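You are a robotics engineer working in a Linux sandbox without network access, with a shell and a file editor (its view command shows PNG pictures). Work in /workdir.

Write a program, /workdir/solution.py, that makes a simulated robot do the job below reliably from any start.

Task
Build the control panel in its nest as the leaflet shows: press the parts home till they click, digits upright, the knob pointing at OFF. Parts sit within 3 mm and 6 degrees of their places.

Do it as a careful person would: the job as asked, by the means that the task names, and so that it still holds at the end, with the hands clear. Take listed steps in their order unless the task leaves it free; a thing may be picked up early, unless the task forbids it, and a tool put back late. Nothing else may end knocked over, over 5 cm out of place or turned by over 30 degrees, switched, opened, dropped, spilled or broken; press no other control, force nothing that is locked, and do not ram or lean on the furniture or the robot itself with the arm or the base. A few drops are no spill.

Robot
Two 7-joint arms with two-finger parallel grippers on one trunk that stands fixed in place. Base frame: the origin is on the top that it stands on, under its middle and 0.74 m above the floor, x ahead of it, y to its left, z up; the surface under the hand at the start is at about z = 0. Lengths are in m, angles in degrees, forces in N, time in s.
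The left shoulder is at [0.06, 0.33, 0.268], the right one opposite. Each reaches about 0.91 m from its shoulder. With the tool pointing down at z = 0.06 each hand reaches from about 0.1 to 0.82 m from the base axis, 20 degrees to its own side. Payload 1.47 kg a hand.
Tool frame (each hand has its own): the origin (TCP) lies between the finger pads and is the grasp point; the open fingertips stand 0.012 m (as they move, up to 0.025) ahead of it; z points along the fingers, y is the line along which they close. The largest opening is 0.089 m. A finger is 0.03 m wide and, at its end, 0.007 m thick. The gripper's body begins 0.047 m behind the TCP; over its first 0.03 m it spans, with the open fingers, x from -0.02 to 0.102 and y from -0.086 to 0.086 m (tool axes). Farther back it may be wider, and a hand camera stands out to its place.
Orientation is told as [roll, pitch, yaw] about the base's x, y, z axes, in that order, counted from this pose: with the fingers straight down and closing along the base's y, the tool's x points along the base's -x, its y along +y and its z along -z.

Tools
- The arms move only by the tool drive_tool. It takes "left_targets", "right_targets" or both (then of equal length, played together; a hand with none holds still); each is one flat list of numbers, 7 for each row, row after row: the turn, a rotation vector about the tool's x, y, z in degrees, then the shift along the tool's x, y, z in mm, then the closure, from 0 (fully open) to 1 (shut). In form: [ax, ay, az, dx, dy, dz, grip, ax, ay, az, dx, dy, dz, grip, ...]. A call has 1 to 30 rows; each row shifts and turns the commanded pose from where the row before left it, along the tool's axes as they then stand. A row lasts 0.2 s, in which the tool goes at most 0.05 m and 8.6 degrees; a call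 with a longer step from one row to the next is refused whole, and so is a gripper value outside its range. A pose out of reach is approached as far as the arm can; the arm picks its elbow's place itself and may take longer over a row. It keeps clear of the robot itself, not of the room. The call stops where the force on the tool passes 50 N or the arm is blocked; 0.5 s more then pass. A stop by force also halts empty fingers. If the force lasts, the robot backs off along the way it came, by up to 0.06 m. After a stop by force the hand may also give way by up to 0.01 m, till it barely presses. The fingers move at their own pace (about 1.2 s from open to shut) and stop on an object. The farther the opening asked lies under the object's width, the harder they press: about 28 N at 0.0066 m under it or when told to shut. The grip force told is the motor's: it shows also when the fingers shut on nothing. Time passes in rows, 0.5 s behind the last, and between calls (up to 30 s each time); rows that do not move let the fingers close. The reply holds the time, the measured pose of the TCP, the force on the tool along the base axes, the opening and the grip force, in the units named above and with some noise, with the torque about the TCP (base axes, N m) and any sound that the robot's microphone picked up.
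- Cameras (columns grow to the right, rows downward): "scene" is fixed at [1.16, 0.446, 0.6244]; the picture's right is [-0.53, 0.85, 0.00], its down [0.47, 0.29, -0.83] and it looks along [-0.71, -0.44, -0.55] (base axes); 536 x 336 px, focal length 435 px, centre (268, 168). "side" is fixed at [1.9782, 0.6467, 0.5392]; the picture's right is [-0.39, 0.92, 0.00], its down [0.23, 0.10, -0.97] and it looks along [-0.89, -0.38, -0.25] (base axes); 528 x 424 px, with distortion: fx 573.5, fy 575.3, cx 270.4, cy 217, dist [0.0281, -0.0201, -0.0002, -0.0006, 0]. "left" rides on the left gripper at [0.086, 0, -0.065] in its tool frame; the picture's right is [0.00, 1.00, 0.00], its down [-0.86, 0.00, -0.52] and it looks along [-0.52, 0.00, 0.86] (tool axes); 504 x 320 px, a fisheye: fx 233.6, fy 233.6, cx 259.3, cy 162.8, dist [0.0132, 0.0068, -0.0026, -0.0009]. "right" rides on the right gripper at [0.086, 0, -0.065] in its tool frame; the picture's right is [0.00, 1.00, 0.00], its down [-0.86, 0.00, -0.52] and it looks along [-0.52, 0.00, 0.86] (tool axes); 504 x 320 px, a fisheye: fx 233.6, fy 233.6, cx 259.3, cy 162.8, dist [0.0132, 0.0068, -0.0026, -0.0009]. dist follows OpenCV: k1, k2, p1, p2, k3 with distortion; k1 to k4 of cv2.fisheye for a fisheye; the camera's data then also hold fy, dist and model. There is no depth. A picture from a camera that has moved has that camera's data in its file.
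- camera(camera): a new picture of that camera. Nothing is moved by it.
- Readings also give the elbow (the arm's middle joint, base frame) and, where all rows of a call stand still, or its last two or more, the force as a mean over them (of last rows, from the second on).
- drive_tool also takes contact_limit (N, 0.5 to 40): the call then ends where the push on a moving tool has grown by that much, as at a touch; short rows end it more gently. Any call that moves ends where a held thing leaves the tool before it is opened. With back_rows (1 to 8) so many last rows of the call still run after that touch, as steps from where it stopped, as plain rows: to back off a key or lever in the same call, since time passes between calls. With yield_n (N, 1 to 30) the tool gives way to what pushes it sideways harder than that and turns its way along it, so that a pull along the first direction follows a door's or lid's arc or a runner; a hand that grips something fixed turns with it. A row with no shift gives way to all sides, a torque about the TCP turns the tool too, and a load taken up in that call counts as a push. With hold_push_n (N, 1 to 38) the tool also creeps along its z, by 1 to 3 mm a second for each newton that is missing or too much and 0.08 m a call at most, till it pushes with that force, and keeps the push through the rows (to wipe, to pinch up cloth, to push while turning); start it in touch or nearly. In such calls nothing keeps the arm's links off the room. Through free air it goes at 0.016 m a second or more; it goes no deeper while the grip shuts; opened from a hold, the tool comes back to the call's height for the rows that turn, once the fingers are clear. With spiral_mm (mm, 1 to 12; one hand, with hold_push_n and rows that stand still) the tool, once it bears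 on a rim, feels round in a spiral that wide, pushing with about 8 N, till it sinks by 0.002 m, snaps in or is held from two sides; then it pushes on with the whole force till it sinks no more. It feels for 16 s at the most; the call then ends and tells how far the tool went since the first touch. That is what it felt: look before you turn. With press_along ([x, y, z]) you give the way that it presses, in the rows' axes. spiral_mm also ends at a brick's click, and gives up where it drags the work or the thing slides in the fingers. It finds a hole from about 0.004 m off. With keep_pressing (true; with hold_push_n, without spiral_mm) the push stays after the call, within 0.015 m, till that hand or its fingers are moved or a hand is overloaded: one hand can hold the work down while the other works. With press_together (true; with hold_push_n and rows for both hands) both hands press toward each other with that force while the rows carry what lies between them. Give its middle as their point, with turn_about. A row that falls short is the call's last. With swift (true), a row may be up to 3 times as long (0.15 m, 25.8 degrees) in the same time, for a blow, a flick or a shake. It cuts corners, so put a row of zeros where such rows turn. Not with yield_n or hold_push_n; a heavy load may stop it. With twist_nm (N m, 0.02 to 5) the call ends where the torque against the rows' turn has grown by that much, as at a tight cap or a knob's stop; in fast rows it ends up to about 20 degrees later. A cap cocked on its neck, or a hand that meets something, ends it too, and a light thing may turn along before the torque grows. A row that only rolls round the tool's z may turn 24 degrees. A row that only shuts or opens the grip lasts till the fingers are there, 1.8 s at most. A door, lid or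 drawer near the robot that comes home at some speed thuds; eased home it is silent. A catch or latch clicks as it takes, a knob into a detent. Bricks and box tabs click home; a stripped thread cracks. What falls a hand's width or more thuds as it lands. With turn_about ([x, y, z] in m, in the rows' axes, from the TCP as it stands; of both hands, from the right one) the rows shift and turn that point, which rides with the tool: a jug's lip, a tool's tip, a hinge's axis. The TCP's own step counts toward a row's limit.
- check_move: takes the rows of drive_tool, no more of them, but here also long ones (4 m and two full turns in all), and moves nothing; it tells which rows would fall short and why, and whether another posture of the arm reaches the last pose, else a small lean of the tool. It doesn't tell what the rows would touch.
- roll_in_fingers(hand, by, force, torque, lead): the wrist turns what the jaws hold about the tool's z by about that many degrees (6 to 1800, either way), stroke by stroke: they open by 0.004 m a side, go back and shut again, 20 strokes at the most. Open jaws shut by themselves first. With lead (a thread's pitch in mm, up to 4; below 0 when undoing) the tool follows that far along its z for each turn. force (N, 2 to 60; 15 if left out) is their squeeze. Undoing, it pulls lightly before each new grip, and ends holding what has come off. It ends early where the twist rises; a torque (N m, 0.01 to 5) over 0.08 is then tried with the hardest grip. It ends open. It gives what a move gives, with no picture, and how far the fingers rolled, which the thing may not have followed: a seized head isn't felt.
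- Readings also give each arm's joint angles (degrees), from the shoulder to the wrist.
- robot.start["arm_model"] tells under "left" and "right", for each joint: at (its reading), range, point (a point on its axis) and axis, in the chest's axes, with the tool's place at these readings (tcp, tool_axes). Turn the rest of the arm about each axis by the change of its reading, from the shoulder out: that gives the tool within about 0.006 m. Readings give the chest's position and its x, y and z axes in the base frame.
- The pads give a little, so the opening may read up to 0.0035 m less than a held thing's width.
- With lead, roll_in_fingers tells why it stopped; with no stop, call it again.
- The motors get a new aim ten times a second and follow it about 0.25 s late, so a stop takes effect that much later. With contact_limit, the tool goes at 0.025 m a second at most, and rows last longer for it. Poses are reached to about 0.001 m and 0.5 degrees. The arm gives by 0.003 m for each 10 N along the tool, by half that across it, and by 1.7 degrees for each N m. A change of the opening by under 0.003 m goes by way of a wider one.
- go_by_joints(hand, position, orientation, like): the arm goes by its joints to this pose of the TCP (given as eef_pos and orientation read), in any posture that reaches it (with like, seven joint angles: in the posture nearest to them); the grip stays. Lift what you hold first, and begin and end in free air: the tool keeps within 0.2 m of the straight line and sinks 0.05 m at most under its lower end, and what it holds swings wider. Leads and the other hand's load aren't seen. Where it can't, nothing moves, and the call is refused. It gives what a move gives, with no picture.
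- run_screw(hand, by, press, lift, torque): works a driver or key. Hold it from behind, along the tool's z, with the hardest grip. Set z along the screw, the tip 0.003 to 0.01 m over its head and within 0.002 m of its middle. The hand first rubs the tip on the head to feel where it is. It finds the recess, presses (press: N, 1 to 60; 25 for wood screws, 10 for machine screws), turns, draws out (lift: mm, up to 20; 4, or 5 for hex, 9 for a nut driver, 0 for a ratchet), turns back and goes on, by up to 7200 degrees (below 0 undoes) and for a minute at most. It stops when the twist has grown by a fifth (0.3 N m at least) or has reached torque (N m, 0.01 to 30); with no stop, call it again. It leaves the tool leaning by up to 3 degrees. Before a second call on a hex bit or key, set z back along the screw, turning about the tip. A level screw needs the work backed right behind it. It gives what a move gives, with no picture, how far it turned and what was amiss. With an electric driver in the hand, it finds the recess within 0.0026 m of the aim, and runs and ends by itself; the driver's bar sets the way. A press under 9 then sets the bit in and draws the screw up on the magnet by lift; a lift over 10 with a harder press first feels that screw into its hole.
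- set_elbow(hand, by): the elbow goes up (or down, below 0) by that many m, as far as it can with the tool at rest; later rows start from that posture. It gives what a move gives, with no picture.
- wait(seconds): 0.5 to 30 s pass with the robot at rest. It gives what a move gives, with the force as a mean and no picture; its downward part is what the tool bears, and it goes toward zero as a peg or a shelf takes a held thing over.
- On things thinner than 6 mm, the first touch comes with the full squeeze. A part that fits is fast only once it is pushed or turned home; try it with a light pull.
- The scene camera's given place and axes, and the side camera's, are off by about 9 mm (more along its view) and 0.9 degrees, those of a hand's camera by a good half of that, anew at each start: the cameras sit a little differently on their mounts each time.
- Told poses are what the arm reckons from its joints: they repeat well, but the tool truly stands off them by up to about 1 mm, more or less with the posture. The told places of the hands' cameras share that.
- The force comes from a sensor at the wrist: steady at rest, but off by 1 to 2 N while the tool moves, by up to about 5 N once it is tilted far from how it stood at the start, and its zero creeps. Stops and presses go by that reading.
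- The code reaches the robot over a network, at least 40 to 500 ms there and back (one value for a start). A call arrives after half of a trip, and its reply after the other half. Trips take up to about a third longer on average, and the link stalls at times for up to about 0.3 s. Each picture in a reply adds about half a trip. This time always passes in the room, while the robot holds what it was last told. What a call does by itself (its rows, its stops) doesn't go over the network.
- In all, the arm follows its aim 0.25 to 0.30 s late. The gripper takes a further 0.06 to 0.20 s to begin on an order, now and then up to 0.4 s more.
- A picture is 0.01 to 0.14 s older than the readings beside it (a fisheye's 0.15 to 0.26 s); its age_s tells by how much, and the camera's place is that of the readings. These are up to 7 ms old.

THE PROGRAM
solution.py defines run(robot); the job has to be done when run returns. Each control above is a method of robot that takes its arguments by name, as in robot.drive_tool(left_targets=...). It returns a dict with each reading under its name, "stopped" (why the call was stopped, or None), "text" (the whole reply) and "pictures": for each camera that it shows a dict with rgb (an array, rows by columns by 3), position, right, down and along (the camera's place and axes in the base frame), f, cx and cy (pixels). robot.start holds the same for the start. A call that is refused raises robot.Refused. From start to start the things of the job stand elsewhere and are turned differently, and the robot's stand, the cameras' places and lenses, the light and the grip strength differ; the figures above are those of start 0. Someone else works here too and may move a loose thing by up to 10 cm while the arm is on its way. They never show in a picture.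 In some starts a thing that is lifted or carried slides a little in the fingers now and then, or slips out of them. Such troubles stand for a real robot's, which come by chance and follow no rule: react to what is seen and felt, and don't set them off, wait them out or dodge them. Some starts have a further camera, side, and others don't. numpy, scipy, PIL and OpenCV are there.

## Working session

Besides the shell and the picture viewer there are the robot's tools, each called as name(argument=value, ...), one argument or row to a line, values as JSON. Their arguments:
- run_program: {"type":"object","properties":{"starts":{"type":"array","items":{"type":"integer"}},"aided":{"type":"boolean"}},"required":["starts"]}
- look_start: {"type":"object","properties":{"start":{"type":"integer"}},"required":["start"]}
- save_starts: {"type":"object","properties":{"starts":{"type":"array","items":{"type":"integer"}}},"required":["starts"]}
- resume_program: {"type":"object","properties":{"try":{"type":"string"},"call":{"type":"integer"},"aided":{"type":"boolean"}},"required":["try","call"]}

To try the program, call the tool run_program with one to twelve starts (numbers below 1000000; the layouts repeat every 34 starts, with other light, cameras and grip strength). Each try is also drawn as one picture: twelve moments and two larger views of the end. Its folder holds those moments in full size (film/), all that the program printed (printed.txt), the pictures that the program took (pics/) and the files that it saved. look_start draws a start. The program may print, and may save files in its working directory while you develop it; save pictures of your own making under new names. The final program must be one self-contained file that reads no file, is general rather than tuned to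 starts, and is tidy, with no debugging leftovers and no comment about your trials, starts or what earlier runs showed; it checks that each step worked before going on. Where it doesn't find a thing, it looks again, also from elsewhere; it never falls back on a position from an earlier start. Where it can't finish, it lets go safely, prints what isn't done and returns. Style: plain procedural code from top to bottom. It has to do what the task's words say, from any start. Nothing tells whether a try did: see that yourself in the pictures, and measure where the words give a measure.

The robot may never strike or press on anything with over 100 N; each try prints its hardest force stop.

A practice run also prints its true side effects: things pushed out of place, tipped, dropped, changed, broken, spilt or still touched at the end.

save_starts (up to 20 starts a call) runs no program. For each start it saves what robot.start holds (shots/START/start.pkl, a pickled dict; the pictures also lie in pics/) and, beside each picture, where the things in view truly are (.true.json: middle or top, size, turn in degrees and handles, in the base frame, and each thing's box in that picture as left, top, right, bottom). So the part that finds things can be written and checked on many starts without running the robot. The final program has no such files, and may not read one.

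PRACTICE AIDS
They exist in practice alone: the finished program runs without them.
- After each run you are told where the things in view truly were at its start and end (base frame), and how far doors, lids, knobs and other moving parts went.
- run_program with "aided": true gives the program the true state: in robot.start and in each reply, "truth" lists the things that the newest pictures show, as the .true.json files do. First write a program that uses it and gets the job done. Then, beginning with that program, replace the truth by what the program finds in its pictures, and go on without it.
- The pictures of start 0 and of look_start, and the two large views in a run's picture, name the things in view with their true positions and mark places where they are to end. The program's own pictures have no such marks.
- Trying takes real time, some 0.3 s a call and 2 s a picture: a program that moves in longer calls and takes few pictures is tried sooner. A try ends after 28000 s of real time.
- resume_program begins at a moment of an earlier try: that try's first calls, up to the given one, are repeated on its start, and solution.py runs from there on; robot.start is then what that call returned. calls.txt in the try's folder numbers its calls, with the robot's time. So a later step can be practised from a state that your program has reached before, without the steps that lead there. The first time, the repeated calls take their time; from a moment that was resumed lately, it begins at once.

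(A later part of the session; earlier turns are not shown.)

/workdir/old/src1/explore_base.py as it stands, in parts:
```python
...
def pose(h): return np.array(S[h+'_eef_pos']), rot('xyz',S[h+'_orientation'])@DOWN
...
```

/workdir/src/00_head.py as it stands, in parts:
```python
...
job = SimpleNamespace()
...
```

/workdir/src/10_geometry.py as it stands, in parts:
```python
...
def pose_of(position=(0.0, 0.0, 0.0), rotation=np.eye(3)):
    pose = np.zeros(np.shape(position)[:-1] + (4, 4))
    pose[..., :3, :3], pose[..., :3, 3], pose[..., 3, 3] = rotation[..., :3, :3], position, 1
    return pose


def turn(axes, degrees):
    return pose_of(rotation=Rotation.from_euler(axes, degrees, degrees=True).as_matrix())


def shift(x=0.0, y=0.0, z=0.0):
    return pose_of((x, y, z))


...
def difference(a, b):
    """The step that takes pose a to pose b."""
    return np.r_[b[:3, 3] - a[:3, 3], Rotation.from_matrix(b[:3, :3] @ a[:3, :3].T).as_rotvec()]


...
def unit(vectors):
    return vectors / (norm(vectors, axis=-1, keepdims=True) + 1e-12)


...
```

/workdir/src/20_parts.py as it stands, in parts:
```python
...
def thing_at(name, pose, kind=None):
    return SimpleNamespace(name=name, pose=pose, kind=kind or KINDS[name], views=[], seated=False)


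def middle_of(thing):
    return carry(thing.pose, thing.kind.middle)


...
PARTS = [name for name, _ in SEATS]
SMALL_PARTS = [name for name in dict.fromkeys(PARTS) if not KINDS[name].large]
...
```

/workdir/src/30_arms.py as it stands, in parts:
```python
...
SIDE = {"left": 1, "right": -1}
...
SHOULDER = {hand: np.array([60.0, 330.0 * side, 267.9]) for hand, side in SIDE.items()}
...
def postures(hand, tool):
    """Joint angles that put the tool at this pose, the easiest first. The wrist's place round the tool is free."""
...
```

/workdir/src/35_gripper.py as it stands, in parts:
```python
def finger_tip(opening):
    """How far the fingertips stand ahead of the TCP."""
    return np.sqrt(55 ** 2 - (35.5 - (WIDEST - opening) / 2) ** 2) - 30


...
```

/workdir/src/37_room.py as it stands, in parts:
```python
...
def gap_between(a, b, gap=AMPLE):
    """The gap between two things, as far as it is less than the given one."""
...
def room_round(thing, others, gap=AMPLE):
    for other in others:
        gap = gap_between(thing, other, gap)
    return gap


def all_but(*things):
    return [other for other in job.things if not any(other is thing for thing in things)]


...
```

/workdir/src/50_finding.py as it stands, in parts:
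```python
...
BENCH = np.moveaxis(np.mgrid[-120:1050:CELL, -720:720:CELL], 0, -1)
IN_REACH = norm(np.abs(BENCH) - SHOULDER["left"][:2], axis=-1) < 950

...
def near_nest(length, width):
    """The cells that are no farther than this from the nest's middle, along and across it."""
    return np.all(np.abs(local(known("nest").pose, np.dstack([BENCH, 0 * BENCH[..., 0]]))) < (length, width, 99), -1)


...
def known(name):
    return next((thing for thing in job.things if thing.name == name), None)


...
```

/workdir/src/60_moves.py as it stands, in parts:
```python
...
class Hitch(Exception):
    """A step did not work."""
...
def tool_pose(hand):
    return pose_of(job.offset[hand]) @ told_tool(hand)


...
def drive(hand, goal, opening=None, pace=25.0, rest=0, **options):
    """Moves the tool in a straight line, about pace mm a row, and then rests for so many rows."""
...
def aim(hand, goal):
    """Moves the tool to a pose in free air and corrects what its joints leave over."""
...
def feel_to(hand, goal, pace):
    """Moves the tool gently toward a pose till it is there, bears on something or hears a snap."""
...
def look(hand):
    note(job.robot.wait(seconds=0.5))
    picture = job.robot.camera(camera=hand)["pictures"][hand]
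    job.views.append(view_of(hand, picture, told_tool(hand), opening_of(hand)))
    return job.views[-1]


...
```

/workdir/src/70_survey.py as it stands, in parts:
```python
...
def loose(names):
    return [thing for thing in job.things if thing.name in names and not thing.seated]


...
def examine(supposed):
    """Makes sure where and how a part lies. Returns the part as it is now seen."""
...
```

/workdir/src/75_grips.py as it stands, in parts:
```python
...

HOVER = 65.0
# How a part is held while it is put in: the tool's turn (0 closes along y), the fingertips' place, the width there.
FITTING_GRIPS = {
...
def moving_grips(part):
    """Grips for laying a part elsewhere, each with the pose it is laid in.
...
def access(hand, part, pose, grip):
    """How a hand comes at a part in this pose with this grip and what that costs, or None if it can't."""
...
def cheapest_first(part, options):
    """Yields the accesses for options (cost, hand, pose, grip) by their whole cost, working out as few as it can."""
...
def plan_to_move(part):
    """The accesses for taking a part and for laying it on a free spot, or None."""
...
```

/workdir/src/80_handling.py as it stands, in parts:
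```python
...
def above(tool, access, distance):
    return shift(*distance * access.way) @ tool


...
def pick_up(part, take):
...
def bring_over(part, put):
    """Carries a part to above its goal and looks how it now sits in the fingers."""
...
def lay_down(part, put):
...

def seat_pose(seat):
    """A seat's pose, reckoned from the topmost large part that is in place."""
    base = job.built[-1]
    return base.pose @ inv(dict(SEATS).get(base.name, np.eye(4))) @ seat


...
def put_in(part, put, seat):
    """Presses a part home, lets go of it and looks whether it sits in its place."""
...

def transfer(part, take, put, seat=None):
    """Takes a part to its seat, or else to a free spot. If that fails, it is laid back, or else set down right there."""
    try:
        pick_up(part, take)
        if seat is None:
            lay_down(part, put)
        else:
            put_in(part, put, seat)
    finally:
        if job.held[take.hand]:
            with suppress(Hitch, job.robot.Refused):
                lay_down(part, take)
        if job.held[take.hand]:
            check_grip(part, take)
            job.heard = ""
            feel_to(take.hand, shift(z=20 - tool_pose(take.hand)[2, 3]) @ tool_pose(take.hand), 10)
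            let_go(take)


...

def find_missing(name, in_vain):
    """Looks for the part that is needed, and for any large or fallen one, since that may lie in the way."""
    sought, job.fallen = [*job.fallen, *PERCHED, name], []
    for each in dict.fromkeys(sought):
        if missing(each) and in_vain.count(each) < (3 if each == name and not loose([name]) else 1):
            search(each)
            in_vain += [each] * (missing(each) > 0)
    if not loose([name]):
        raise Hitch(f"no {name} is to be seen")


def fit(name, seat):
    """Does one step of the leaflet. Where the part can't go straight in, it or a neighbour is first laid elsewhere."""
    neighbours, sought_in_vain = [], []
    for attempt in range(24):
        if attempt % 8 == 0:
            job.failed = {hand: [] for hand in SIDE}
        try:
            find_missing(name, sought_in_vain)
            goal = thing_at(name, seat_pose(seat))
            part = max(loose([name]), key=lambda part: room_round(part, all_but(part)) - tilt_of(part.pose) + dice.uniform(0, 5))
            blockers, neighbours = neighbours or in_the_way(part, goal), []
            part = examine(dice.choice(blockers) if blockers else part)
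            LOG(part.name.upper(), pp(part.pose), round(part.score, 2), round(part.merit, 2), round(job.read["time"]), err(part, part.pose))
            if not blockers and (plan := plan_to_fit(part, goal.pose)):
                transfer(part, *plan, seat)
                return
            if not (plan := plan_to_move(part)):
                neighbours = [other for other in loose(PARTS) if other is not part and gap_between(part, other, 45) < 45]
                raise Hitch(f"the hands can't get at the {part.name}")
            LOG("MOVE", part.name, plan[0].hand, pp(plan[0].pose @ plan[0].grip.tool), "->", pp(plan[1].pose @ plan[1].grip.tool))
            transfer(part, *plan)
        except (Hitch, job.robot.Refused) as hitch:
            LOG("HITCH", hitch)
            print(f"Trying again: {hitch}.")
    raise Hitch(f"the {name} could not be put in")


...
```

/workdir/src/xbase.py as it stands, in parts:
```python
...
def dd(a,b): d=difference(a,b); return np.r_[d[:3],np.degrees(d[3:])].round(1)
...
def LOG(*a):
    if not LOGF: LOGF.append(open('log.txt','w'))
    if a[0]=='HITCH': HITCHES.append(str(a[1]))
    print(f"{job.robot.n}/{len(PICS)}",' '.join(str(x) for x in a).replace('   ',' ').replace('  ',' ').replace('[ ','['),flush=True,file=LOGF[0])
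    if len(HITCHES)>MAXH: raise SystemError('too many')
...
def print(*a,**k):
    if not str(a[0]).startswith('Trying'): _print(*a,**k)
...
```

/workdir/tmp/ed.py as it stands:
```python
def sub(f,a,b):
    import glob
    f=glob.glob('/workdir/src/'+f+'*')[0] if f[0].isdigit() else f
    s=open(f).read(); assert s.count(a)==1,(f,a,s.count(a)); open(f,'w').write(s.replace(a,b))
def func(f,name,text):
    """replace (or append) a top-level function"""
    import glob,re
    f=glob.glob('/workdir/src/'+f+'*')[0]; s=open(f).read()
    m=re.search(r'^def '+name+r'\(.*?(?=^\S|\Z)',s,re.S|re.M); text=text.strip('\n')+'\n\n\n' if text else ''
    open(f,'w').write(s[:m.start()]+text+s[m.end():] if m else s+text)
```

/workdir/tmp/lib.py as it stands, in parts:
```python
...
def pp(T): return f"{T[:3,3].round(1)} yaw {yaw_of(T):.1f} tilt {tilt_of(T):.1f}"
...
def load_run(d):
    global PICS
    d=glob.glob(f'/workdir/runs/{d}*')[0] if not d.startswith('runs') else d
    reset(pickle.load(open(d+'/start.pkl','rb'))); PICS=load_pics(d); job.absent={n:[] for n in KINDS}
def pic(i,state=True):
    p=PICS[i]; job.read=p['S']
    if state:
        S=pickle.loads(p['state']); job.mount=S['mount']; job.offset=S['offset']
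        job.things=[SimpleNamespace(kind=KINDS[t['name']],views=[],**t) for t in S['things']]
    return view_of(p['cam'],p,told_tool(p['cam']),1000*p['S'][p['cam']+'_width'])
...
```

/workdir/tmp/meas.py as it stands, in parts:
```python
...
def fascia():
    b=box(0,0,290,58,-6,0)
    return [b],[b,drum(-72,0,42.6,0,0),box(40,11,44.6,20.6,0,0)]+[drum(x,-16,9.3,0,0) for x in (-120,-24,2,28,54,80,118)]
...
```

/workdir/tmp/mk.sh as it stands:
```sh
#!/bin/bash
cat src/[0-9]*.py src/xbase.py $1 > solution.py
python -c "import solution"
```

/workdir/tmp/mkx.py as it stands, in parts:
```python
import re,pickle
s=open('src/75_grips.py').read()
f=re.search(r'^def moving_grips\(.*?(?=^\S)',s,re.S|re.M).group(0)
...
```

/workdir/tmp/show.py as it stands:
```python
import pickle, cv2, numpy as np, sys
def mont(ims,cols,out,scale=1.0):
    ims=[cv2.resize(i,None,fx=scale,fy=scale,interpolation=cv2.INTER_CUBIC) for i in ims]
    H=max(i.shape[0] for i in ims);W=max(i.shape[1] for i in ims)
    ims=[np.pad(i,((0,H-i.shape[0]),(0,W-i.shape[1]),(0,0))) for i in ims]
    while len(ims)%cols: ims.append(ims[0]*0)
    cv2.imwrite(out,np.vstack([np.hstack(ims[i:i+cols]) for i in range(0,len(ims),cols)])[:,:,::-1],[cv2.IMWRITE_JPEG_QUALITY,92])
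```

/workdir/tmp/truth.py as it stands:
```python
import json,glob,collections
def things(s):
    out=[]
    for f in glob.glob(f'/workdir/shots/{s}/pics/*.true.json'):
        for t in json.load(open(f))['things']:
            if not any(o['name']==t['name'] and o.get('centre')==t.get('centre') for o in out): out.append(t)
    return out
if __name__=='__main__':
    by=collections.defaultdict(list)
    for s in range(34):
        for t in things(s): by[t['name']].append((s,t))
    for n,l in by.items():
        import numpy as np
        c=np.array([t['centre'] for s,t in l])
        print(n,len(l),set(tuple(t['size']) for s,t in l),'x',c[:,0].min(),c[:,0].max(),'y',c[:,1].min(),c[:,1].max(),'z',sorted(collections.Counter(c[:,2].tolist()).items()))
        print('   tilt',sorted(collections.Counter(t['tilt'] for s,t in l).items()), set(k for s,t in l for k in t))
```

```bash
cd /workdir; cat > tmp/e.py <<'E'
from ed import *
s=open('src/75_grips.py').read()
s+='''def strokes_for(part, rake, hand):
    """Costs and end poses of free strokes in which a long part's edge pushes a far part aslant toward a shoulder."""
    bearing, strokes = np.degrees(np.arctan2(*(middle_of(part) - SHOULDER[hand])[1::-1])), []
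    aside = (rake.kind.size[1] + norm(part.kind.size)) / 2 + RUN_UP
    for side, end, slant, length in product((-1, 1), (0, 180), (15, 25, 35, 45), (60, 100, 150)):
        frame = shift(*middle_of(part)[:2], 2) @ turn("z", bearing + side * slant)
        path = [frame @ shift(-115, side * (gone - aside)) @ turn("z", end) for gone in np.linspace(0, length, 6)]
        if all(room_round(thing_at(rake.name, pose), all_but(part, rake)) > 8 for pose in path):
            strokes.append((-(length - RUN_UP) * np.sin(np.radians(slant)) / 2, path[0], path[-1]))
    return strokes


def plan_to_sweep(part, rake):
    """The accesses for taking a long part and for both ends of a stroke with it that brings a far part nearer, or None."""
    if min(norm(middle_of(part) - shoulder) for shoulder in SHOULDER.values()) < 860:
        return None
    grips = [grip for grip in moving_grips(rake) if grip.cost < 15]
    strokes = [(*stroke, hand) for hand in SIDE for stroke in strokes_for(part, rake, hand)]
    for _, first, last, hand in sorted(strokes, key=lambda stroke: stroke[0]):
        for start in islice(cheapest_first(rake, [(grip.cost, hand, first, grip) for grip in grips]), 12):
            stop, take = (access(hand, rake, pose, start.grip) for pose in (last, rake.pose))
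            if stop and take:
                return take, start, stop
    return None


'''
open('src/75_grips.py','w').write(s)
sub('75','HOVER = 65.0\n','HOVER, RUN_UP = 65.0, 5.0\n')
E
PYTHONPATH=tmp python tmp/e.py
cat > tmp/t14.py <<'E'
# Monte-Carlo: a part beyond reach; can it be swept nearer?
exec(open('/workdir/tmp/lib.py').read())
import re
seed=int(sys.argv[1]); R=np.random.default_rng(seed); T0=time.time()
runs=[r for r in sorted(glob.glob('runs/04[013]*/log.txt')+glob.glob('runs/032*54/log.txt')) if '117' not in r and '135' not in r and '114' not in r]
def far(p): return min(norm((middle_of(p)-s)[:2]) for s in SHOULDER.values())
while time.time()-T0<float(sys.argv[2]):
    f=R.choice(runs); load_run(f[:-8])
    E=[(int(m.group(1)),m.group(2).lower(),float(m.group(3))) for l in open(f) if (m:=re.match(r'\d+/(\d+) ([A-Z ]+) \[(\S+)',l)) and m.group(2).lower() in SMALL_PARTS[:4] and float(m.group(3))>790]
    for i,name,x in E:
        pic(i); job.failed={h:[] for h in SIDE}; job.bare=near_nest(520,330)&(BENCH[...,0]<900)
        p=min(loose([name]),key=lambda t:abs(t.pose[0,3]-x)); P=p.pose
        for _ in range(50):
            a=R.uniform(0,6.3); p.pose=shift(*R.uniform(30,100)*np.array([np.cos(a),np.sin(a)]))@P
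            if far(p)>880 and room_round(p,all_but(p))>0: break
        else: continue
        o=f"{f[14:-8]}:{i} {name} {middle_of(p)[:2].round()} {far(p):.0f} fascia {known('fascia').pose[:2,3].round()}"; t0=time.time()
        for k in range(4):
            if plan_to_move(p): o+=' OK'; break
            pl=plan_to_sweep(p,known('fascia'))
            if not pl: o+=f" STUCK {[len(strokes_for(p,known('fascia'),h)) for h in SIDE]}"; break
            d=pl[2].pose[:3,3]-pl[1].pose[:3,3]; p.pose=shift(*d-9*unit(d))@p.pose; o+=f" {pl[0].hand[0]} c{pl[0].grip.cost:.0f} L{norm(d):.0f}>{far(p):.0f}"
        print(o,round(time.time()-t0),'s',flush=True)
E
(python tmp/t14.py 1 100 > tmp/o1.txt 2>&1 &  python tmp/t14.py 2 100 > tmp/o2.txt 2>&1; wait); cat tmp/o1.txt tmp/o2.txt | cut -c1-200
```

```text
112:53 relay [885.  21.] 881 fascia [ 255. -181.] OK 2 s
113:61 display [897.  19.] 893 fascia [ 238. -124.] OK 3 s
47:33 buzzer [882.  -2.] 886 fascia [ 304. -210.] OK 5 s
112:53 relay [905.  65.] 885 fascia [ 255. -181.] OK 3 s
65:42 relay [897.  11.] 896 fascia [648. 258.] STUCK [14, 2] 1 s
110:48 relay [920. -84.] 895 fascia [ 317. -216.] OK 3 s
65:42 relay [903. -64.] 884 fascia [648. 258.] OK 3 s
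169:53 ring [918.  11.] 915 fascia [ 209. -188.] STUCK [48, 22] 4 s
169:60 ring [917.  18.] 912 fascia [ 209. -188.] STUCK [48, 30] 4 s
65:42 relay [908. -53.] 892 fascia [648. 258.] OK 3 s
43:44 buzzer [ 943. -188.] 894 fascia [ 368. -243.] STUCK [8, 0] 2 s
47:33 buzzer [905.   7.] 904 fascia [ 304. -210.] STUCK [12, 2] 3 s
151:61 ring [932.   0.] 933 fascia [ 253. -210.] STUCK [22, 2] 3 s
68:33 buzzer [919. -32.] 909 fascia [ 227. -201.] STUCK [6, 0] 3 s
66:56 display [961. 154.] 918 fascia [ 362. -119.] STUCK [30, 16] 2 s
68:33 buzzer [897. -25.] 891 fascia [ 227. -201.] OK 4 s
66:56 display [940. 149.] 898 fascia [ 362. -119.] OK 3 s
169:53 ring [929.   9.] 926 fascia [ 209. -188.] STUCK [48, 24] 4 s
169:60 ring [932.  36.] 921 fascia [ 209. -188.] STUCK [48, 30] 4 s
110:48 relay [930. -50.] 914 fascia [ 317. -216.] STUCK [10, 0] 1 s
91:37 buzzer [918.  99.] 889 fascia [ 277. -230.] OK 5 s
103:54 relay [915. -44.] 902 fascia [ 375. -199.] STUCK [20, 2] 1 s
91:37 buzzer [937.  95.] 908 fascia [ 277. -230.] STUCK [12, 6] 3 s
47:33 buzzer [881.  -2.] 885 fascia [ 304. -210.] OK 5 s
113:61 display [889.  17.] 886 fascia [ 238. -124.] OK 4 s
103:54 relay [909. -47.] 895 fascia [ 375. -199.] STUCK [18, 2] 1 s
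62:56 display [930. 180.] 883 fascia [251. -87.] OK 3 s
112:53 relay [909.  72.] 887 fascia [ 255. -181.] OK 3 s
113:61 display [893.  37.] 883 fascia [ 238. -124.] OK 3 s
43:44 buzzer [ 923. -126.] 887 fascia [ 368. -243.] OK 5 s
65:42 relay [887. -15.] 885 fascia [648. 258.] OK 3 s
112:53 relay [907. -15.] 904 fascia [ 255. -181.] STUCK [20, 2] 1 s
112:53 relay [906.  26.] 899 fascia [ 255. -181.] STUCK [22, 8] 1 s
91:37 buzzer [922.  89.] 895 fascia [ 277. -230.] STUCK [10, 6] 3 s
43:44 buzzer [ 933. -180.] 886 fascia [ 368. -243.] OK 5 s
113:61 display [894.  31.] 885 fascia [ 238. -124.] OK 3 s
47:33 buzzer [912. -36.] 901 fascia [ 304. -210.] STUCK [10, 0] 3 s
65:42 relay [891.   2.] 893 fascia [648. 258.] OK 3 s
110:48 relay [974. -90.] 945 fascia [ 317. -216.] STUCK [12, 0] 1 s
169:53 ring [929.  20.] 923 fascia [ 209. -188.] STUCK [48, 30] 4 s
169:60 ring [933.  14.] 928 fascia [ 209. -188.] STUCK [48, 24] 4 s
68:33 buzzer [885.  13.] 884 fascia [ 227. -201.] OK 4 s
91:37 buzzer [918.  62.] 899 fascia [ 277. -230.] STUCK [10, 6] 3 s
110:48 relay [ 942. -124.] 905 fascia [ 317. -216.] STUCK [6, 0] 1 s
63:56 display [920. -84.] 895 fascia [ 278. -169.] STUCK [20, 4] 1 s
63:60 display [929. -72.] 906 fascia [ 278. -169.] STUCK [22, 4] 1 s
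119:42 relay [930.  66.] 910 fascia [ 348. -122.] STUCK [14, 2] 1 s
119:63 display [890. -12.] 889 fascia [ 348. -122.] OK 3 s
119:72 ring [ 940. -197.] 890 fascia [ 348. -122.] STUCK [0, 0] 4 s
68:33 buzzer [881.   3.] 884 fascia [ 227. -201.] OK 4 s
91:37 buzzer [931. 145.] 890 fascia [ 277. -230.] OK 5 s
43:44 buzzer [ 939. -193.] 890 fascia [ 368. -243.] OK 5 s
112:53 relay [899.   6.] 900 fascia [ 255. -181.] STUCK [20, 4] 1 s
62:56 display [930. 190.] 881 fascia [251. -87.] OK 3 s
65:42 relay [902. -42.] 890 fascia [648. 258.] OK 3 s
91:37 buzzer [931.  72.] 909 fascia [ 277. -230.] STUCK [10, 6] 3 s
91:37 buzzer [929.  97.] 900 fascia [ 277. -230.] STUCK [12, 6] 3 s
110:48 relay [ 936. -142.] 896 fascia [ 317. -216.] OK 3 s
43:44 buzzer [ 929. -160.] 885 fascia [ 368. -243.] OK 4 s
151:37 buzzer [900.  52.] 885 fascia [ 253. -210.] OK 5 s
151:61 ring [898. -30.] 890 fascia [ 253. -210.] OK 6 s
```

```bash
cd /workdir; cat > tmp/t15.py <<'E'
exec(open('/workdir/tmp/lib.py').read())
load_run('032_start54'); pic(40); job.failed={h:[] for h in SIDE}; job.bare=near_nest(520,330)&(BENCH[...,0]<900)
p=known('buzzer'); p.pose=shift(950,-106); rake=known('fascia'); print(pp(rake.pose))
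G=moving_grips(rake); print(len(G), sorted({(round(g.tool[0,2],2),round((g.tool@shift(z=finger_tip(58)))[0,3])) for g in G}))
def d(g): return (float(round(g.tool[0,2],2)),round((g.tool@shift(z=finger_tip(58)))[0,3]),int(np.sign(g.tool[2,0])))
print('take',sorted({d(g) for g in G if access('right',rake,rake.pose,g)}))
for c,a,b in sorted(strokes_for(p,rake,'right'),key=lambda s:s[0]):
    S=[g for g in G if access('right',rake,a,g)]
    print(round(c),pp(a),len(S),sorted({d(g) for g in S if access('right',rake,b,g)}), sum(len(postures('right',a@g.tool))>0 for g in G))
E
python tmp/t15.py | cut -c1-900
```

```text
[ 312.3 -199.8   10.1] yaw -10.5 tilt 0.8
112 [(np.float64(-0.87), -30), (np.float64(-0.87), -20), (np.float64(-0.87), -10), (np.float64(-0.87), 0), (np.float64(-0.87), 10), (np.float64(-0.87), 20), (np.float64(-0.87), 30), (np.float64(-0.71), -42), (np.float64(-0.71), -28), (np.float64(-0.71), -14), (np.float64(-0.71), 0), (np.float64(-0.71), 14), (np.float64(-0.71), 28), (np.float64(-0.71), 42), (np.float64(-0.5), -52), (np.float64(-0.5), -35), (np.float64(-0.5), -17), (np.float64(-0.5), 0), (np.float64(-0.5), 17), (np.float64(-0.5), 35), (np.float64(-0.5), 52), (np.float64(-0.26), -58), (np.float64(-0.26), -39), (np.float64(-0.26), -19), (np.float64(-0.26), 0), (np.float64(-0.26), 19), (np.float64(-0.26), 39), (np.float64(-0.26), 58), (np.float64(0.0), -60), (np.float64(0.0), -40), (np.float64(0.0), -20), (np.float64(0.0), 0), (np.float64(0.0), 20), (np.float64(0.0), 40), (np.float64(0.0), 60), (np.float64(0.26), -58), (np.fl
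take [(-0.87, -30, 1), (-0.87, -20, 1), (-0.87, -10, 1), (-0.87, 0, 1), (-0.87, 10, 1), (-0.87, 20, 1), (-0.87, 30, 1), (-0.71, -42, 1), (-0.71, -28, 1), (-0.71, -14, 1), (-0.71, 0, 1), (-0.71, 14, 1), (-0.71, 28, 1), (-0.71, 42, 1), (-0.5, -52, -1), (-0.5, -52, 1), (-0.5, -35, -1), (-0.5, -35, 1), (-0.5, -17, -1), (-0.5, -17, 1), (-0.5, 0, -1), (-0.5, 0, 1), (-0.5, 17, -1), (-0.5, 17, 1), (-0.5, 35, -1), (-0.5, 35, 1), (-0.5, 52, -1), (-0.5, 52, 1), (-0.26, -58, -1), (-0.26, -58, 1), (-0.26, -39, -1), (-0.26, -39, 1), (-0.26, -19, -1), (-0.26, -19, 1), (-0.26, 0, -1), (-0.26, 0, 1), (-0.26, 19, -1), (-0.26, 19, 1), (-0.26, 39, -1), (-0.26, 39, 1), (-0.26, 58, -1), (-0.26, 58, 1), (0.0, -60, -1), (0.0, -40, -1), (0.0, -20, -1), (0.0, 0, -1), (0.0, 20, -1), (0.0, 40, -1), (0.0, 60, -1), (0.26, -19, -1), (0.26, -19, 1), (0.26, 0, -1), (0.26, 0, 1), (0.26, 19, -1), (0.26, 19, 1), (0.26, 39,
-51 [875.4  -6.6   2. ] yaw -30.9 tilt 0.0 0 [] 0
-51 [875.4  -6.6   2. ] yaw 149.1 tilt 0.0 0 [] 0
-34 [875.4  -6.6   2. ] yaw -30.9 tilt 0.0 0 [] 0
-34 [875.4  -6.6   2. ] yaw 149.1 tilt 0.0 0 [] 0
-27 [859.3 -21.1   2. ] yaw -20.9 tilt 0.0 5 [(0.71, -42, 1), (0.71, -28, 1), (0.87, -30, 1), (0.87, -20, 1), (0.87, -10, 1)] 5
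-27 [859.3 -21.1   2. ] yaw 159.1 tilt 0.0 5 [(-0.87, 10, 1), (-0.87, 20, 1), (-0.87, 30, 1), (-0.71, 28, 1), (-0.71, 42, 1)] 5
-19 [875.4  -6.6   2. ] yaw -30.9 tilt 0.0 0 [] 0
-19 [875.4  -6.6   2. ] yaw 149.1 tilt 0.0 0 [] 0
-16 [859.3 -21.1   2. ] yaw -20.9 tilt 0.0 5 [(0.71, -42, 1), (0.71, -28, 1), (0.87, -30, 1), (0.87, -20, 1), (0.87, -10, 1)] 5
-16 [859.3 -21.1   2. ] yaw 159.1 tilt 0.0 5 [(-0.87, 10, 1), (-0.87, 20, 1), (-0.87, 30, 1), (-0.71, 28, 1), (-0.71, 42, 1)] 5
-12 [845.9 -38.1   2. ] yaw -10.9 tilt 0.0 18 [(0.5, -52, -1), (0.5, -52, 1), (0.5, -35, -1), (0.5, -35, 1), (0.5, -17, -1), (0.5, -17, 1), (0.71, -42, 1), (0.71, -28, 1), (0.71, -14, 1), (0.71, 0, 1), (0.71, 14, 1), (0.87, -30, 1), (0.87, -20, 1), (0.87, -10, 1), (0.87, 0, 1), (0.87, 10, 1), (0.87, 20, 1), (0.87, 30, 1)] 18
-12 [845.9 -38.1   2. ] yaw 169.1 tilt 0.0 18 [(-0.87, -30, 1), (-0.87, -20, 1), (-0.87, -10, 1), (-0.87, 0, 1), (-0.87, 10, 1), (-0.87, 20, 1), (-0.87, 30, 1), (-0.71, -14, 1), (-0.71, 0, 1), (-0.71, 14, 1), (-0.71, 28, 1), (-0.71, 42, 1), (-0.5, 17, -1), (-0.5, 17, 1), (-0.5, 35, -1), (-0.5, 35, 1), (-0.5, 52, -1), (-0.5, 52, 1)] 18
-7 [835.7 -57.2   2. ] yaw -0.9 tilt 0.0 26 [(0.26, -58, -1), (0.26, -58, 1), (0.26, -39, -1), (0.26, -39, 1), (0.5, -52, -1), (0.5, -52, 1), (0.5, -35, -1), (0.5, -35, 1), (0.5, -17, -1), (0.5, -17, 1), (0.5, 0, -1), (0.5, 0, 1), (0.71, -42, 1), (0.71, -28, 1), (0.71, -14, 1), (0.71, 0, 1), (0.71, 14, 1), (0.71, 28, 1), (0.71, 42, 1), (0.87, -30, 1), (0.87, -20, 1), (0.87, -10, 1), (0.87, 0, 1), (0.87, 10, 1), (0.87, 20, 1), (0.87, 30, 1)] 26
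-7 [835.7 -57.2   2. ] yaw 179.1 tilt 0.0 26 [(-0.87, -30, 1), (-0.87, -20, 1), (-0.87, -10, 1), (-0.87, 0, 1), (-0.87, 10, 1), (-0.87, 20, 1), (-0.87, 30, 1), (-0.71, -42, 1), (-0.71, -28, 1), (-0.71, -14, 1), (-0.71, 0, 1), (-0.71, 14, 1), (-0.71, 28, 1), (-0.71, 42, 1), (-0.5, 0, -1), (-0.5, 0, 1), (-0.5, 17, -1), (-0.5, 17, 1), (-0.5, 35, -1), (-0.5, 35, 1), (-0.5, 52, -1), (-0.5, 52, 1), (-0.26, 39, -1), (-0.26, 39, 1), (-0.26, 58, -1), (-0.26, 58, 1)] 26
```

```bash
cd /workdir; cat > tmp/e.py <<'E'
from ed import *
sub('75','''    grips = [grip for grip in moving_grips(rake) if grip.cost < 15]
''','''    grips = moving_grips(rake)
''')
E
PYTHONPATH=tmp python tmp/e.py; sed -i 's/far(p)>880/far(p)>897/' tmp/t14.py
(python tmp/t14.py 1 80 > tmp/o1.txt 2>&1 &  python tmp/t14.py 2 80 > tmp/o2.txt 2>&1; wait); cat tmp/o1.txt tmp/o2.txt | cut -c1-200
```

```text
112:53 relay [917.  51.] 902 fascia [ 255. -181.] l c19 L150>801 OK 3 s
66:56 display [981.  90.] 951 fascia [ 362. -119.] l c21 L150>887 l c21 L60>837 STUCK [0, 0] 4 s
151:61 ring [928. -72.] 905 fascia [ 253. -210.] l c24 L100>822 OK 7 s
169:53 ring [918.   5.] 917 fascia [ 209. -188.] l c16 L150>793 OK 8 s
169:60 ring [918.  54.] 901 fascia [ 209. -188.] l c16 L150>812 OK 8 s
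119:42 relay [922.  31.] 913 fascia [ 348. -122.] l c17 L60>885 OK 4 s
119:72 ring [ 979. -125.] 941 fascia [ 348. -122.] STUCK [20, 2] 4 s
169:53 ring [909.   9.] 907 fascia [ 209. -188.] r c25 L150>841 OK 7 s
169:60 ring [912. -29.] 903 fascia [ 209. -188.] r c20 L150>831 OK 8 s
151:61 ring [903. -11.] 901 fascia [ 253. -210.] l c24 L150>764 OK 6 s
151:61 ring [907.   7.] 907 fascia [ 253. -210.] l c24 L150>775 OK 6 s
54:40 buzzer [931. -43.] 917 fascia [ 312. -200.] r c16 L100>883 OK 7 s
54:49 relay [921.  69.] 899 fascia [ 312. -200.] OK 3 s
66:56 display [971. 137.] 932 fascia [ 362. -119.] l c16 L150>881 OK 4 s
65:42 relay [903.   1.] 904 fascia [648. 258.] l c19 L100>817 OK 4 s
68:33 buzzer [941. -86.] 915 fascia [ 227. -201.] l c19 L100>841 OK 7 s
112:53 relay [911. -14.] 908 fascia [ 255. -181.] l c21 L150>771 OK 3 s
65:42 relay [903.  -2.] 905 fascia [648. 258.] l c19 L100>816 OK 4 s
110:48 relay [ 957. -131.] 919 fascia [ 317. -216.] STUCK [10, 0] 1 s
91:37 buzzer [918.  62.] 899 fascia [ 277. -230.] STUCK [10, 6] 4 s
47:33 buzzer [901. -15.] 898 fascia [ 304. -210.] STUCK [10, 0] 4 s
110:48 relay [922. -74.] 899 fascia [ 317. -216.] l c17 L60>853 OK 4 s
169:53 ring [917.   5.] 917 fascia [ 209. -188.] l c16 L150>793 OK 7 s
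169:60 ring [911. -17.] 907 fascia [ 209. -188.] r c20 L150>834 OK 7 s
63:56 display [946. -86.] 919 fascia [ 278. -169.] l c17 L60>877 STUCK [12, 0] 3 s
63:60 display [ 941. -155.] 898 fascia [ 278. -169.] STUCK [14, 0] 2 s
110:48 relay [917. -16.] 913 fascia [ 317. -216.] l c24 L100>824 OK 3 s
54:40 buzzer [943. -72.] 920 fascia [ 312. -200.] r c24 L150>847 OK 6 s
110:48 relay [932. -83.] 906 fascia [ 317. -216.] l c24 L60>860 OK 3 s
65:42 relay [904. -15.] 901 fascia [648. 258.] l c17 L100>812 OK 3 s
68:33 buzzer [949. -33.] 937 fascia [ 227. -201.] l c21 L60>891 OK 6 s
91:37 buzzer [927.  66.] 906 fascia [ 277. -230.] STUCK [10, 6] 4 s
```

```bash
cd /workdir; cat > tmp/e.py <<'E'
from ed import *
func('75','strokes_for','''def is_far(part):
    return not part.kind.large and min(norm(middle_of(part) - shoulder) for shoulder in SHOULDER.values()) > 880


def strokes_for(part, rake, hand):
    """Costs and end poses of free strokes in which a long part's edge pushes a far part aslant toward a shoulder."""
    bearing, strokes = np.degrees(np.arctan2(*(middle_of(part) - SHOULDER[hand])[1::-1])), []
    aside = (rake.kind.size[1] + norm(part.kind.size)) / 2 + RUN_UP
    for side, end, slant, length in product((-1, 1), (0, 180), (15, 25, 35, 45), (60, 100, 150)):
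        frame = shift(*middle_of(part)[:2], 2) @ turn("z", bearing + side * slant)
        first = frame @ shift(-115, -side * aside) @ turn("z", end)
        steps = pose_of(np.outer(np.linspace(0, side * length, 8), frame[:3, 1]))
        bodies = [thing_at(name, step @ pose) for step in steps for name, pose in ((rake.name, first), (part.name, part.pose))]
        if all(room_round(body, all_but(part, rake)) > 8 for body in bodies):
            strokes.append((-length * np.sin(np.radians(slant)), first, steps[-1] @ first))
    return strokes
''')
sub('75','''    if min(norm(middle_of(part) - shoulder) for shoulder in SHOULDER.values()) < 860:
        return None
''','')
sub('75','grip in grips]), 12):','grip in grips]), 30):')
sub('80','''def seat_pose(seat):''','''def sweep(rake, start, stop, part):
    """Pushes a far part nearer with the edge of the long part that the hand holds."""
    bring_over(rake, start)
    hand, job.heard = start.hand, ""
    first, last = (end.pose @ inv(rake.in_hand) for end in (start, stop))
    way = unit(difference(first, last)[:3])
    aim(hand, above(first, start, 25))
    feel_to(hand, first, 3)
    if tool_pose(hand)[2, 3] < first[2, 3] + 4:
        feel_to(hand, last, 5)
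        drive(hand, shift(*-RUN_UP * way) @ tool_pose(hand))
        part.pose = shift(*difference(first, tool_pose(hand))[:2]) @ part.pose
    LOG("  swept", dd(first, tool_pose(hand)), dd(first, last), job.read[hand + "_wrist_force"])
    drive(hand, above(tool_pose(hand), stop, HOVER), pace=10)


def seat_pose(seat):''')
sub('80','''def transfer(part, take, put, seat=None):
    """Takes a part to its seat, or else to a free spot. If that fails, it is laid back, or else set down right there."""
    try:
        pick_up(part, take)
        if seat is None:
            lay_down(part, put)
        else:
            put_in(part, put, seat)
''','''def handle(part, work, take, *places):
    """Picks a part up and does some work with it. If it is still held then, it is laid back, or else set down right there."""
    try:
        pick_up(part, take)
        work(part, *places)
''')
sub('80','''def find_missing(name, in_vain):''','''def move_aside(part):
    """Lays a part on a free spot or, if it is out of reach, sweeps it nearer with the fascia.

    Returns the loose parts that may be hindering this.
    """
    if plan := plan_to_move(part):
        LOG("MOVE", part.name, plan[0].hand, pp(plan[0].pose @ plan[0].grip.tool), "->", pp(plan[1].pose @ plan[1].grip.tool))
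        handle(part, lay_down, *plan)
        return []
    rakes = loose(["fascia"]) if is_far(part) else []
    if rakes and (plan := plan_to_sweep(part, rake := examine(rakes[0]))):
        LOG("SWEEP", part.name, plan[0].hand, pp(plan[1].pose), pp(plan[1].pose @ plan[1].grip.tool), "->", pp(plan[2].pose))
        handle(rake, sweep, *plan, part)
        return []
    print(f"The hands can't get at the {part.name}.")
    span = 200 if rakes else 45
    return [other for other in loose(PARTS)
            if other is not part and (gap_between(part, other, span) < span or rakes and other.name == "fascia")]


def find_missing(name, in_vain):''')
s=open('src/80_handling.py').read()
a=s.index('                transfer(part, *plan, seat)'); b=s.index('        except (Hitch, job.robot.Refused) as hitch:\n            LOG("HITCH"')
s=s[:a]+'''                handle(part, put_in, *plan, seat)
                return
            neighbours = move_aside(part)
'''+s[b:]
open('src/80_handling.py','w').write(s)
sub('50','axis=-1) < 950','axis=-1) < 990')
E
PYTHONPATH=tmp python tmp/e.py; sed -n '/^def fit(/,/^def begin/p' src/80_handling.py; python tmp/final.py; tmp/mk.sh
cat >> tmp/t15.py <<'E'
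pl=plan_to_sweep(p,rake); print('PLAN',pl[0].hand,pp(pl[1].pose),pp(pl[1].pose@pl[1].grip.tool),pp(pl[2].pose),pl[0].joints.round(),pl[1].joints.round(),pl[0].grip.cost)
E
python tmp/t15.py | tail -1
```

```text
def fit(name, seat):
    """Does one step of the leaflet. Where the part can't go straight in, it or a neighbour is first laid elsewhere."""
    neighbours, sought_in_vain = [], []
    for attempt in range(24):
        if attempt % 8 == 0:
            job.failed = {hand: [] for hand in SIDE}
        try:
            find_missing(name, sought_in_vain)
            goal = thing_at(name, seat_pose(seat))
            part = max(loose([name]), key=lambda part: room_round(part, all_but(part)) - tilt_of(part.pose) + dice.uniform(0, 5))
            blockers, neighbours = neighbours or in_the_way(part, goal), []
            part = examine(dice.choice(blockers) if blockers else part)
            LOG(part.name.upper(), pp(part.pose), round(part.score, 2), round(part.merit, 2), round(job.read["time"]), err(part, part.pose))
            if not blockers and (plan := plan_to_fit(part, goal.pose)):
                handle(part, put_in, *plan, seat)
                return
            neighbours = move_aside(part)
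        except (Hitch, job.robot.Refused) as hitch:
            LOG("HITCH", hitch)
            print(f"Trying again: {hitch}.")
    raise Hitch(f"the {name} could not be put in")


def begin(robot):
unused run
1694 lines; longest 131 ; over 120: 30 83194 chars
blank runs 0 False
PLAN right [859.3 -21.1   2. ] yaw 159.1 tilt 0.0 [818.9  -5.6  34.9] yaw -20.9 tilt 135.0 [ 823.7 -114.5    2. ] yaw 159.1 tilt 0.0 [ -30.   25.   44.  118.    2.   85. -152.] [ 38.  68. -18.  48. -30.  42.  75.] 21.205128205128204
```

```bash
cd /workdir; cat > tmp/x4.py <<'E'

_ptm=plan_to_move; SW=[]
def plan_to_move(part):
    if not SW and not part.kind.large and min(norm(middle_of(part)-s) for s in SHOULDER.values())>885 and not (part.name=='buzzer' and part.pose[0,3]>870): return None
    return _ptm(part)
_sweep=sweep
def sweep(*a):
    SW.append(1); _sweep(*a); look(a[1].hand)
_fit=fit
def fit(name,seat):
    _fit(name,seat)
    if SW or name=='display': raise Hitch('experiment over')
E
tmp/mk.sh tmp/x4.py
```

```text
(no output)
```

run_program(
  starts=[224,119,110],
  aided=true,
)

```text
start 224: the program ran to its end; ended at 667 s after 383 calls; force stops 0; side effects: none; picture: runs/045_start224/film.png
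truly, at the start (base frame, m): panel housing middle [0.464, 0.064, 0.015], turned 178.0 degrees; circuit board middle [0.64, -0.252, 0.028], turned -147.0 degrees; light ring middle [0.733, 0.121, 0.013], turned 125.0 degrees; relay middle [0.586, 0.187, 0.009], turned 83.0 degrees; relay middle [0.832, 0.093, 0.009], turned -25.0 degrees; display module middle [0.519, 0.147, 0.01], turned 82.0 degrees; buzzer middle [0.884, -0.121, 0.009], turned -130.0 degrees; fascia middle [0.312, -0.2, 0.016], turned -11.0 degrees; red power button middle [0.356, 0.202, 0.009], turned 59.0 degrees; grey option button middle [0.485, 0.207, 0.009], turned 146.0 degrees; grey option button middle [0.105, 0.084, 0.009], turned -32.0 degrees; grey option button middle [0.393, 0.197, 0.009], turned 97.0 degrees; grey option button middle [0.426, 0.174, 0.009], turned -170.0 degrees; grey option button middle [0.259, -0.06, 0.009], turned 152.0 degrees; green start button middle [0.269, 0.205, 0.009], turned -166.0 degrees; display window middle [0.141, 0.212, 0.006], turned -3.0 degrees
truly, at the end (base frame, m): panel housing middle [0.469, -0.049, 0.027], turned 180.0 degrees; circuit board middle [0.47, -0.049, 0.04], turned 180.0 degrees; light ring middle [0.733, 0.121, 0.013], turned 125.0 degrees; relay middle [0.35, -0.06, 0.033], turned -180.0 degrees; relay middle [0.588, -0.06, 0.033], turned 0.0 degrees; display module middle [0.43, -0.06, 0.034], turned -180.0 degrees; buzzer middle [0.382, -0.06, 0.033], turned 85.0 degrees; fascia middle [0.312, -0.2, 0.016], turned -11.0 degrees; red power button middle [0.356, 0.202, 0.009], turned 59.0 degrees; grey option button middle [0.485, 0.207, 0.009], turned 146.0 degrees; grey option button middle [0.105, 0.084, 0.009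], turned -32.0 degrees; grey option button middle [0.393, 0.197, 0.009], turned 97.0 degrees; grey option button middle [0.426, 0.174, 0.009], turned -170.0 degrees; grey option button middle [0.259, -0.06, 0.009], turned 152.0 degrees; green start button middle [0.269, 0.205, 0.009], turned -166.0 degrees; display window middle [0.141, 0.212, 0.006], turned -3.0 degrees
Stopped: experiment over. Not put in: display, ring, fascia, grey button, grey button, grey button, grey button, grey button, green button, red button, window, knob.
MB 355 seated 6 hitches 1 cpu 147

start 119: the program ran to its end; ended at 664 s after 387 calls; force stops 0; side effects: none; picture: runs/045_start119/film.png
truly, at the start (base frame, m): panel housing middle [0.576, 0.112, 0.015], turned 177.0 degrees; circuit board middle [0.653, -0.149, 0.028], turned -30.0 degrees; light ring middle [0.896, -0.154, 0.013], turned 77.0 degrees; relay middle [0.808, 0.238, 0.009], turned -132.0 degrees; relay middle [0.886, 0.07, 0.009], turned -147.0 degrees; display module middle [0.803, 0.028, 0.01], turned 173.0 degrees; buzzer middle [0.663, 0.243, 0.009], turned 165.0 degrees; fascia middle [0.349, -0.121, 0.016], turned -177.0 degrees; red power button middle [0.245, 0.224, 0.009], turned 126.0 degrees; grey option button middle [0.141, -0.11, 0.009], turned 132.0 degrees; grey option button middle [0.516, 0.212, 0.009], turned -175.0 degrees; grey option button middle [0.255, -0.024, 0.009], turned 167.0 degrees; grey option button middle [0.095, 0.088, 0.009], turned 19.0 degrees; grey option button middle [0.195, 0.129, 0.009], turned -86.0 degrees; green start button middle [0.265, -0.225, 0.009], turned -126.0 degrees; display window middle [0.323, 0.269, 0.006], turned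 -156.0 degrees
truly, at the end (base frame, m): panel housing middle [0.519, 0.0, 0.027], turned 180.0 degrees; circuit board middle [0.52, 0.001, 0.04], turned 180.0 degrees; light ring middle [0.896, -0.154, 0.013], turned 77.0 degrees; relay middle [0.4, -0.01, 0.033], turned 0.0 degrees; relay middle [0.384, 0.162, 0.009], turned 120.0 degrees; display module middle [0.803, 0.028, 0.01], turned 173.0 degrees; buzzer middle [0.432, -0.01, 0.033], turned 46.0 degrees; fascia middle [0.349, -0.123, 0.016], turned -177.0 degrees; red power button middle [0.245, 0.224, 0.009], turned 126.0 degrees; grey option button middle [0.141, -0.11, 0.009], turned 132.0 degrees; grey option button middle [0.516, 0.212, 0.009], turned -175.0 degrees; grey option button middle [0.255, -0.024, 0.009], turned 167.0 degrees; grey option button middle [0.095, 0.088, 0.009], turned 19.0 degrees; grey option button middle [0.195, 0.129, 0.009], turned -86.0 degrees; green start button middle [0.265, -0.225, 0.009], turned -126.0 degrees; display window middle [0.323, 0.269, 0.006], turned -156.0 degrees
truly, parts that move: bench meter range knob turns from 0 (shut) to 180 (open) degrees: 0 at the start, 0 to 0 on the way, 0 at the end
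Stopped: experiment over. Not put in: relay, relay, display, ring, fascia, grey button, grey button, grey button, grey button, grey button, green button, red button, window, knob.
MB 355 seated 4 hitches 1 cpu 149

start 110: the program ran to its end; ended at 883 s after 533 calls; force stops 0; side effects: none; picture: runs/045_start110/film.png
truly, at the start (base frame, m): panel housing middle [0.525, 0.207, 0.015], turned -82.0 degrees; circuit board middle [0.6, -0.172, 0.029], turned 22.0 degrees; light ring middle [0.693, 0.198, 0.013], turned -78.0 degrees; relay middle [0.638, 0.121, 0.009], turned 90.0 degrees; relay middle [0.89, -0.098, 0.009], turned 88.0 degrees; display module middle [0.753, 0.014, 0.01], turned -103.0 degrees; buzzer middle [0.608, 0.077, 0.009], turned 101.0 degrees; fascia middle [0.316, -0.217, 0.012], turned 108.0 degrees; red power button middle [0.268, 0.12, 0.009], turned -160.0 degrees; grey option button middle [0.341, 0.019, 0.009], turned 151.0 degrees; grey option button middle [0.313, 0.15, 0.009], turned -20.0 degrees; grey option button middle [0.077, -0.029, 0.009], turned -120.0 degrees; grey option button middle [0.357, 0.064, 0.009], turned -127.0 degrees; grey option button middle [0.208, -0.061, 0.009], turned 12.0 degrees; green start button middle [0.163, -0.054, 0.009], turned 138.0 degrees; display window middle [0.386, 0.12, 0.006], turned -40.0 degrees
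truly, at the end (base frame, m): panel housing middle [0.469, -0.051, 0.027], turned -180.0 degrees; circuit board middle [0.469, -0.051, 0.04], turned -180.0 degrees; light ring middle [0.693, 0.198, 0.013], turned -78.0 degrees; relay middle [0.349, -0.062, 0.033], turned 0.0 degrees; relay middle [0.587, -0.062, 0.033], turned 1.0 degrees; display module middle [0.489, 0.076, 0.01], turned 0.0 degrees; buzzer middle [0.381, -0.062, 0.033], turned -5.0 degrees; fascia middle [0.39, 0.237, 0.006], turned 150.0 degrees; red power button middle [0.268, 0.12, 0.009], turned -160.0 degrees; grey option button middle [0.341, 0.019, 0.009], turned 151.0 degrees; grey option button middle [0.313, 0.15, 0.009], turned -20.0 degrees; grey option button middle [0.077, -0.029, 0.009], turned -120.0 degrees; grey option button middle [0.357, 0.064, 0.009], turned -127.0 degrees; grey option button middle [0.208, -0.061, 0.009], turned 12.0 degrees; green start button middle [0.163, -0.054, 0.009], turned 138.0 degrees; display window middle [0.386, 0.12, 0.006], turned -40.0 degrees
The hands can't get at the relay.
POP 322
A catch has popped open, so the relay is pressed again.
The hands can't get at the relay.
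Stopped: experiment over. Not put in: relay, display, ring, fascia, grey button, grey button, grey button, grey button, grey button, green button, red button, window, knob.
MB 354 seated 5 hitches 1 cpu 172
```

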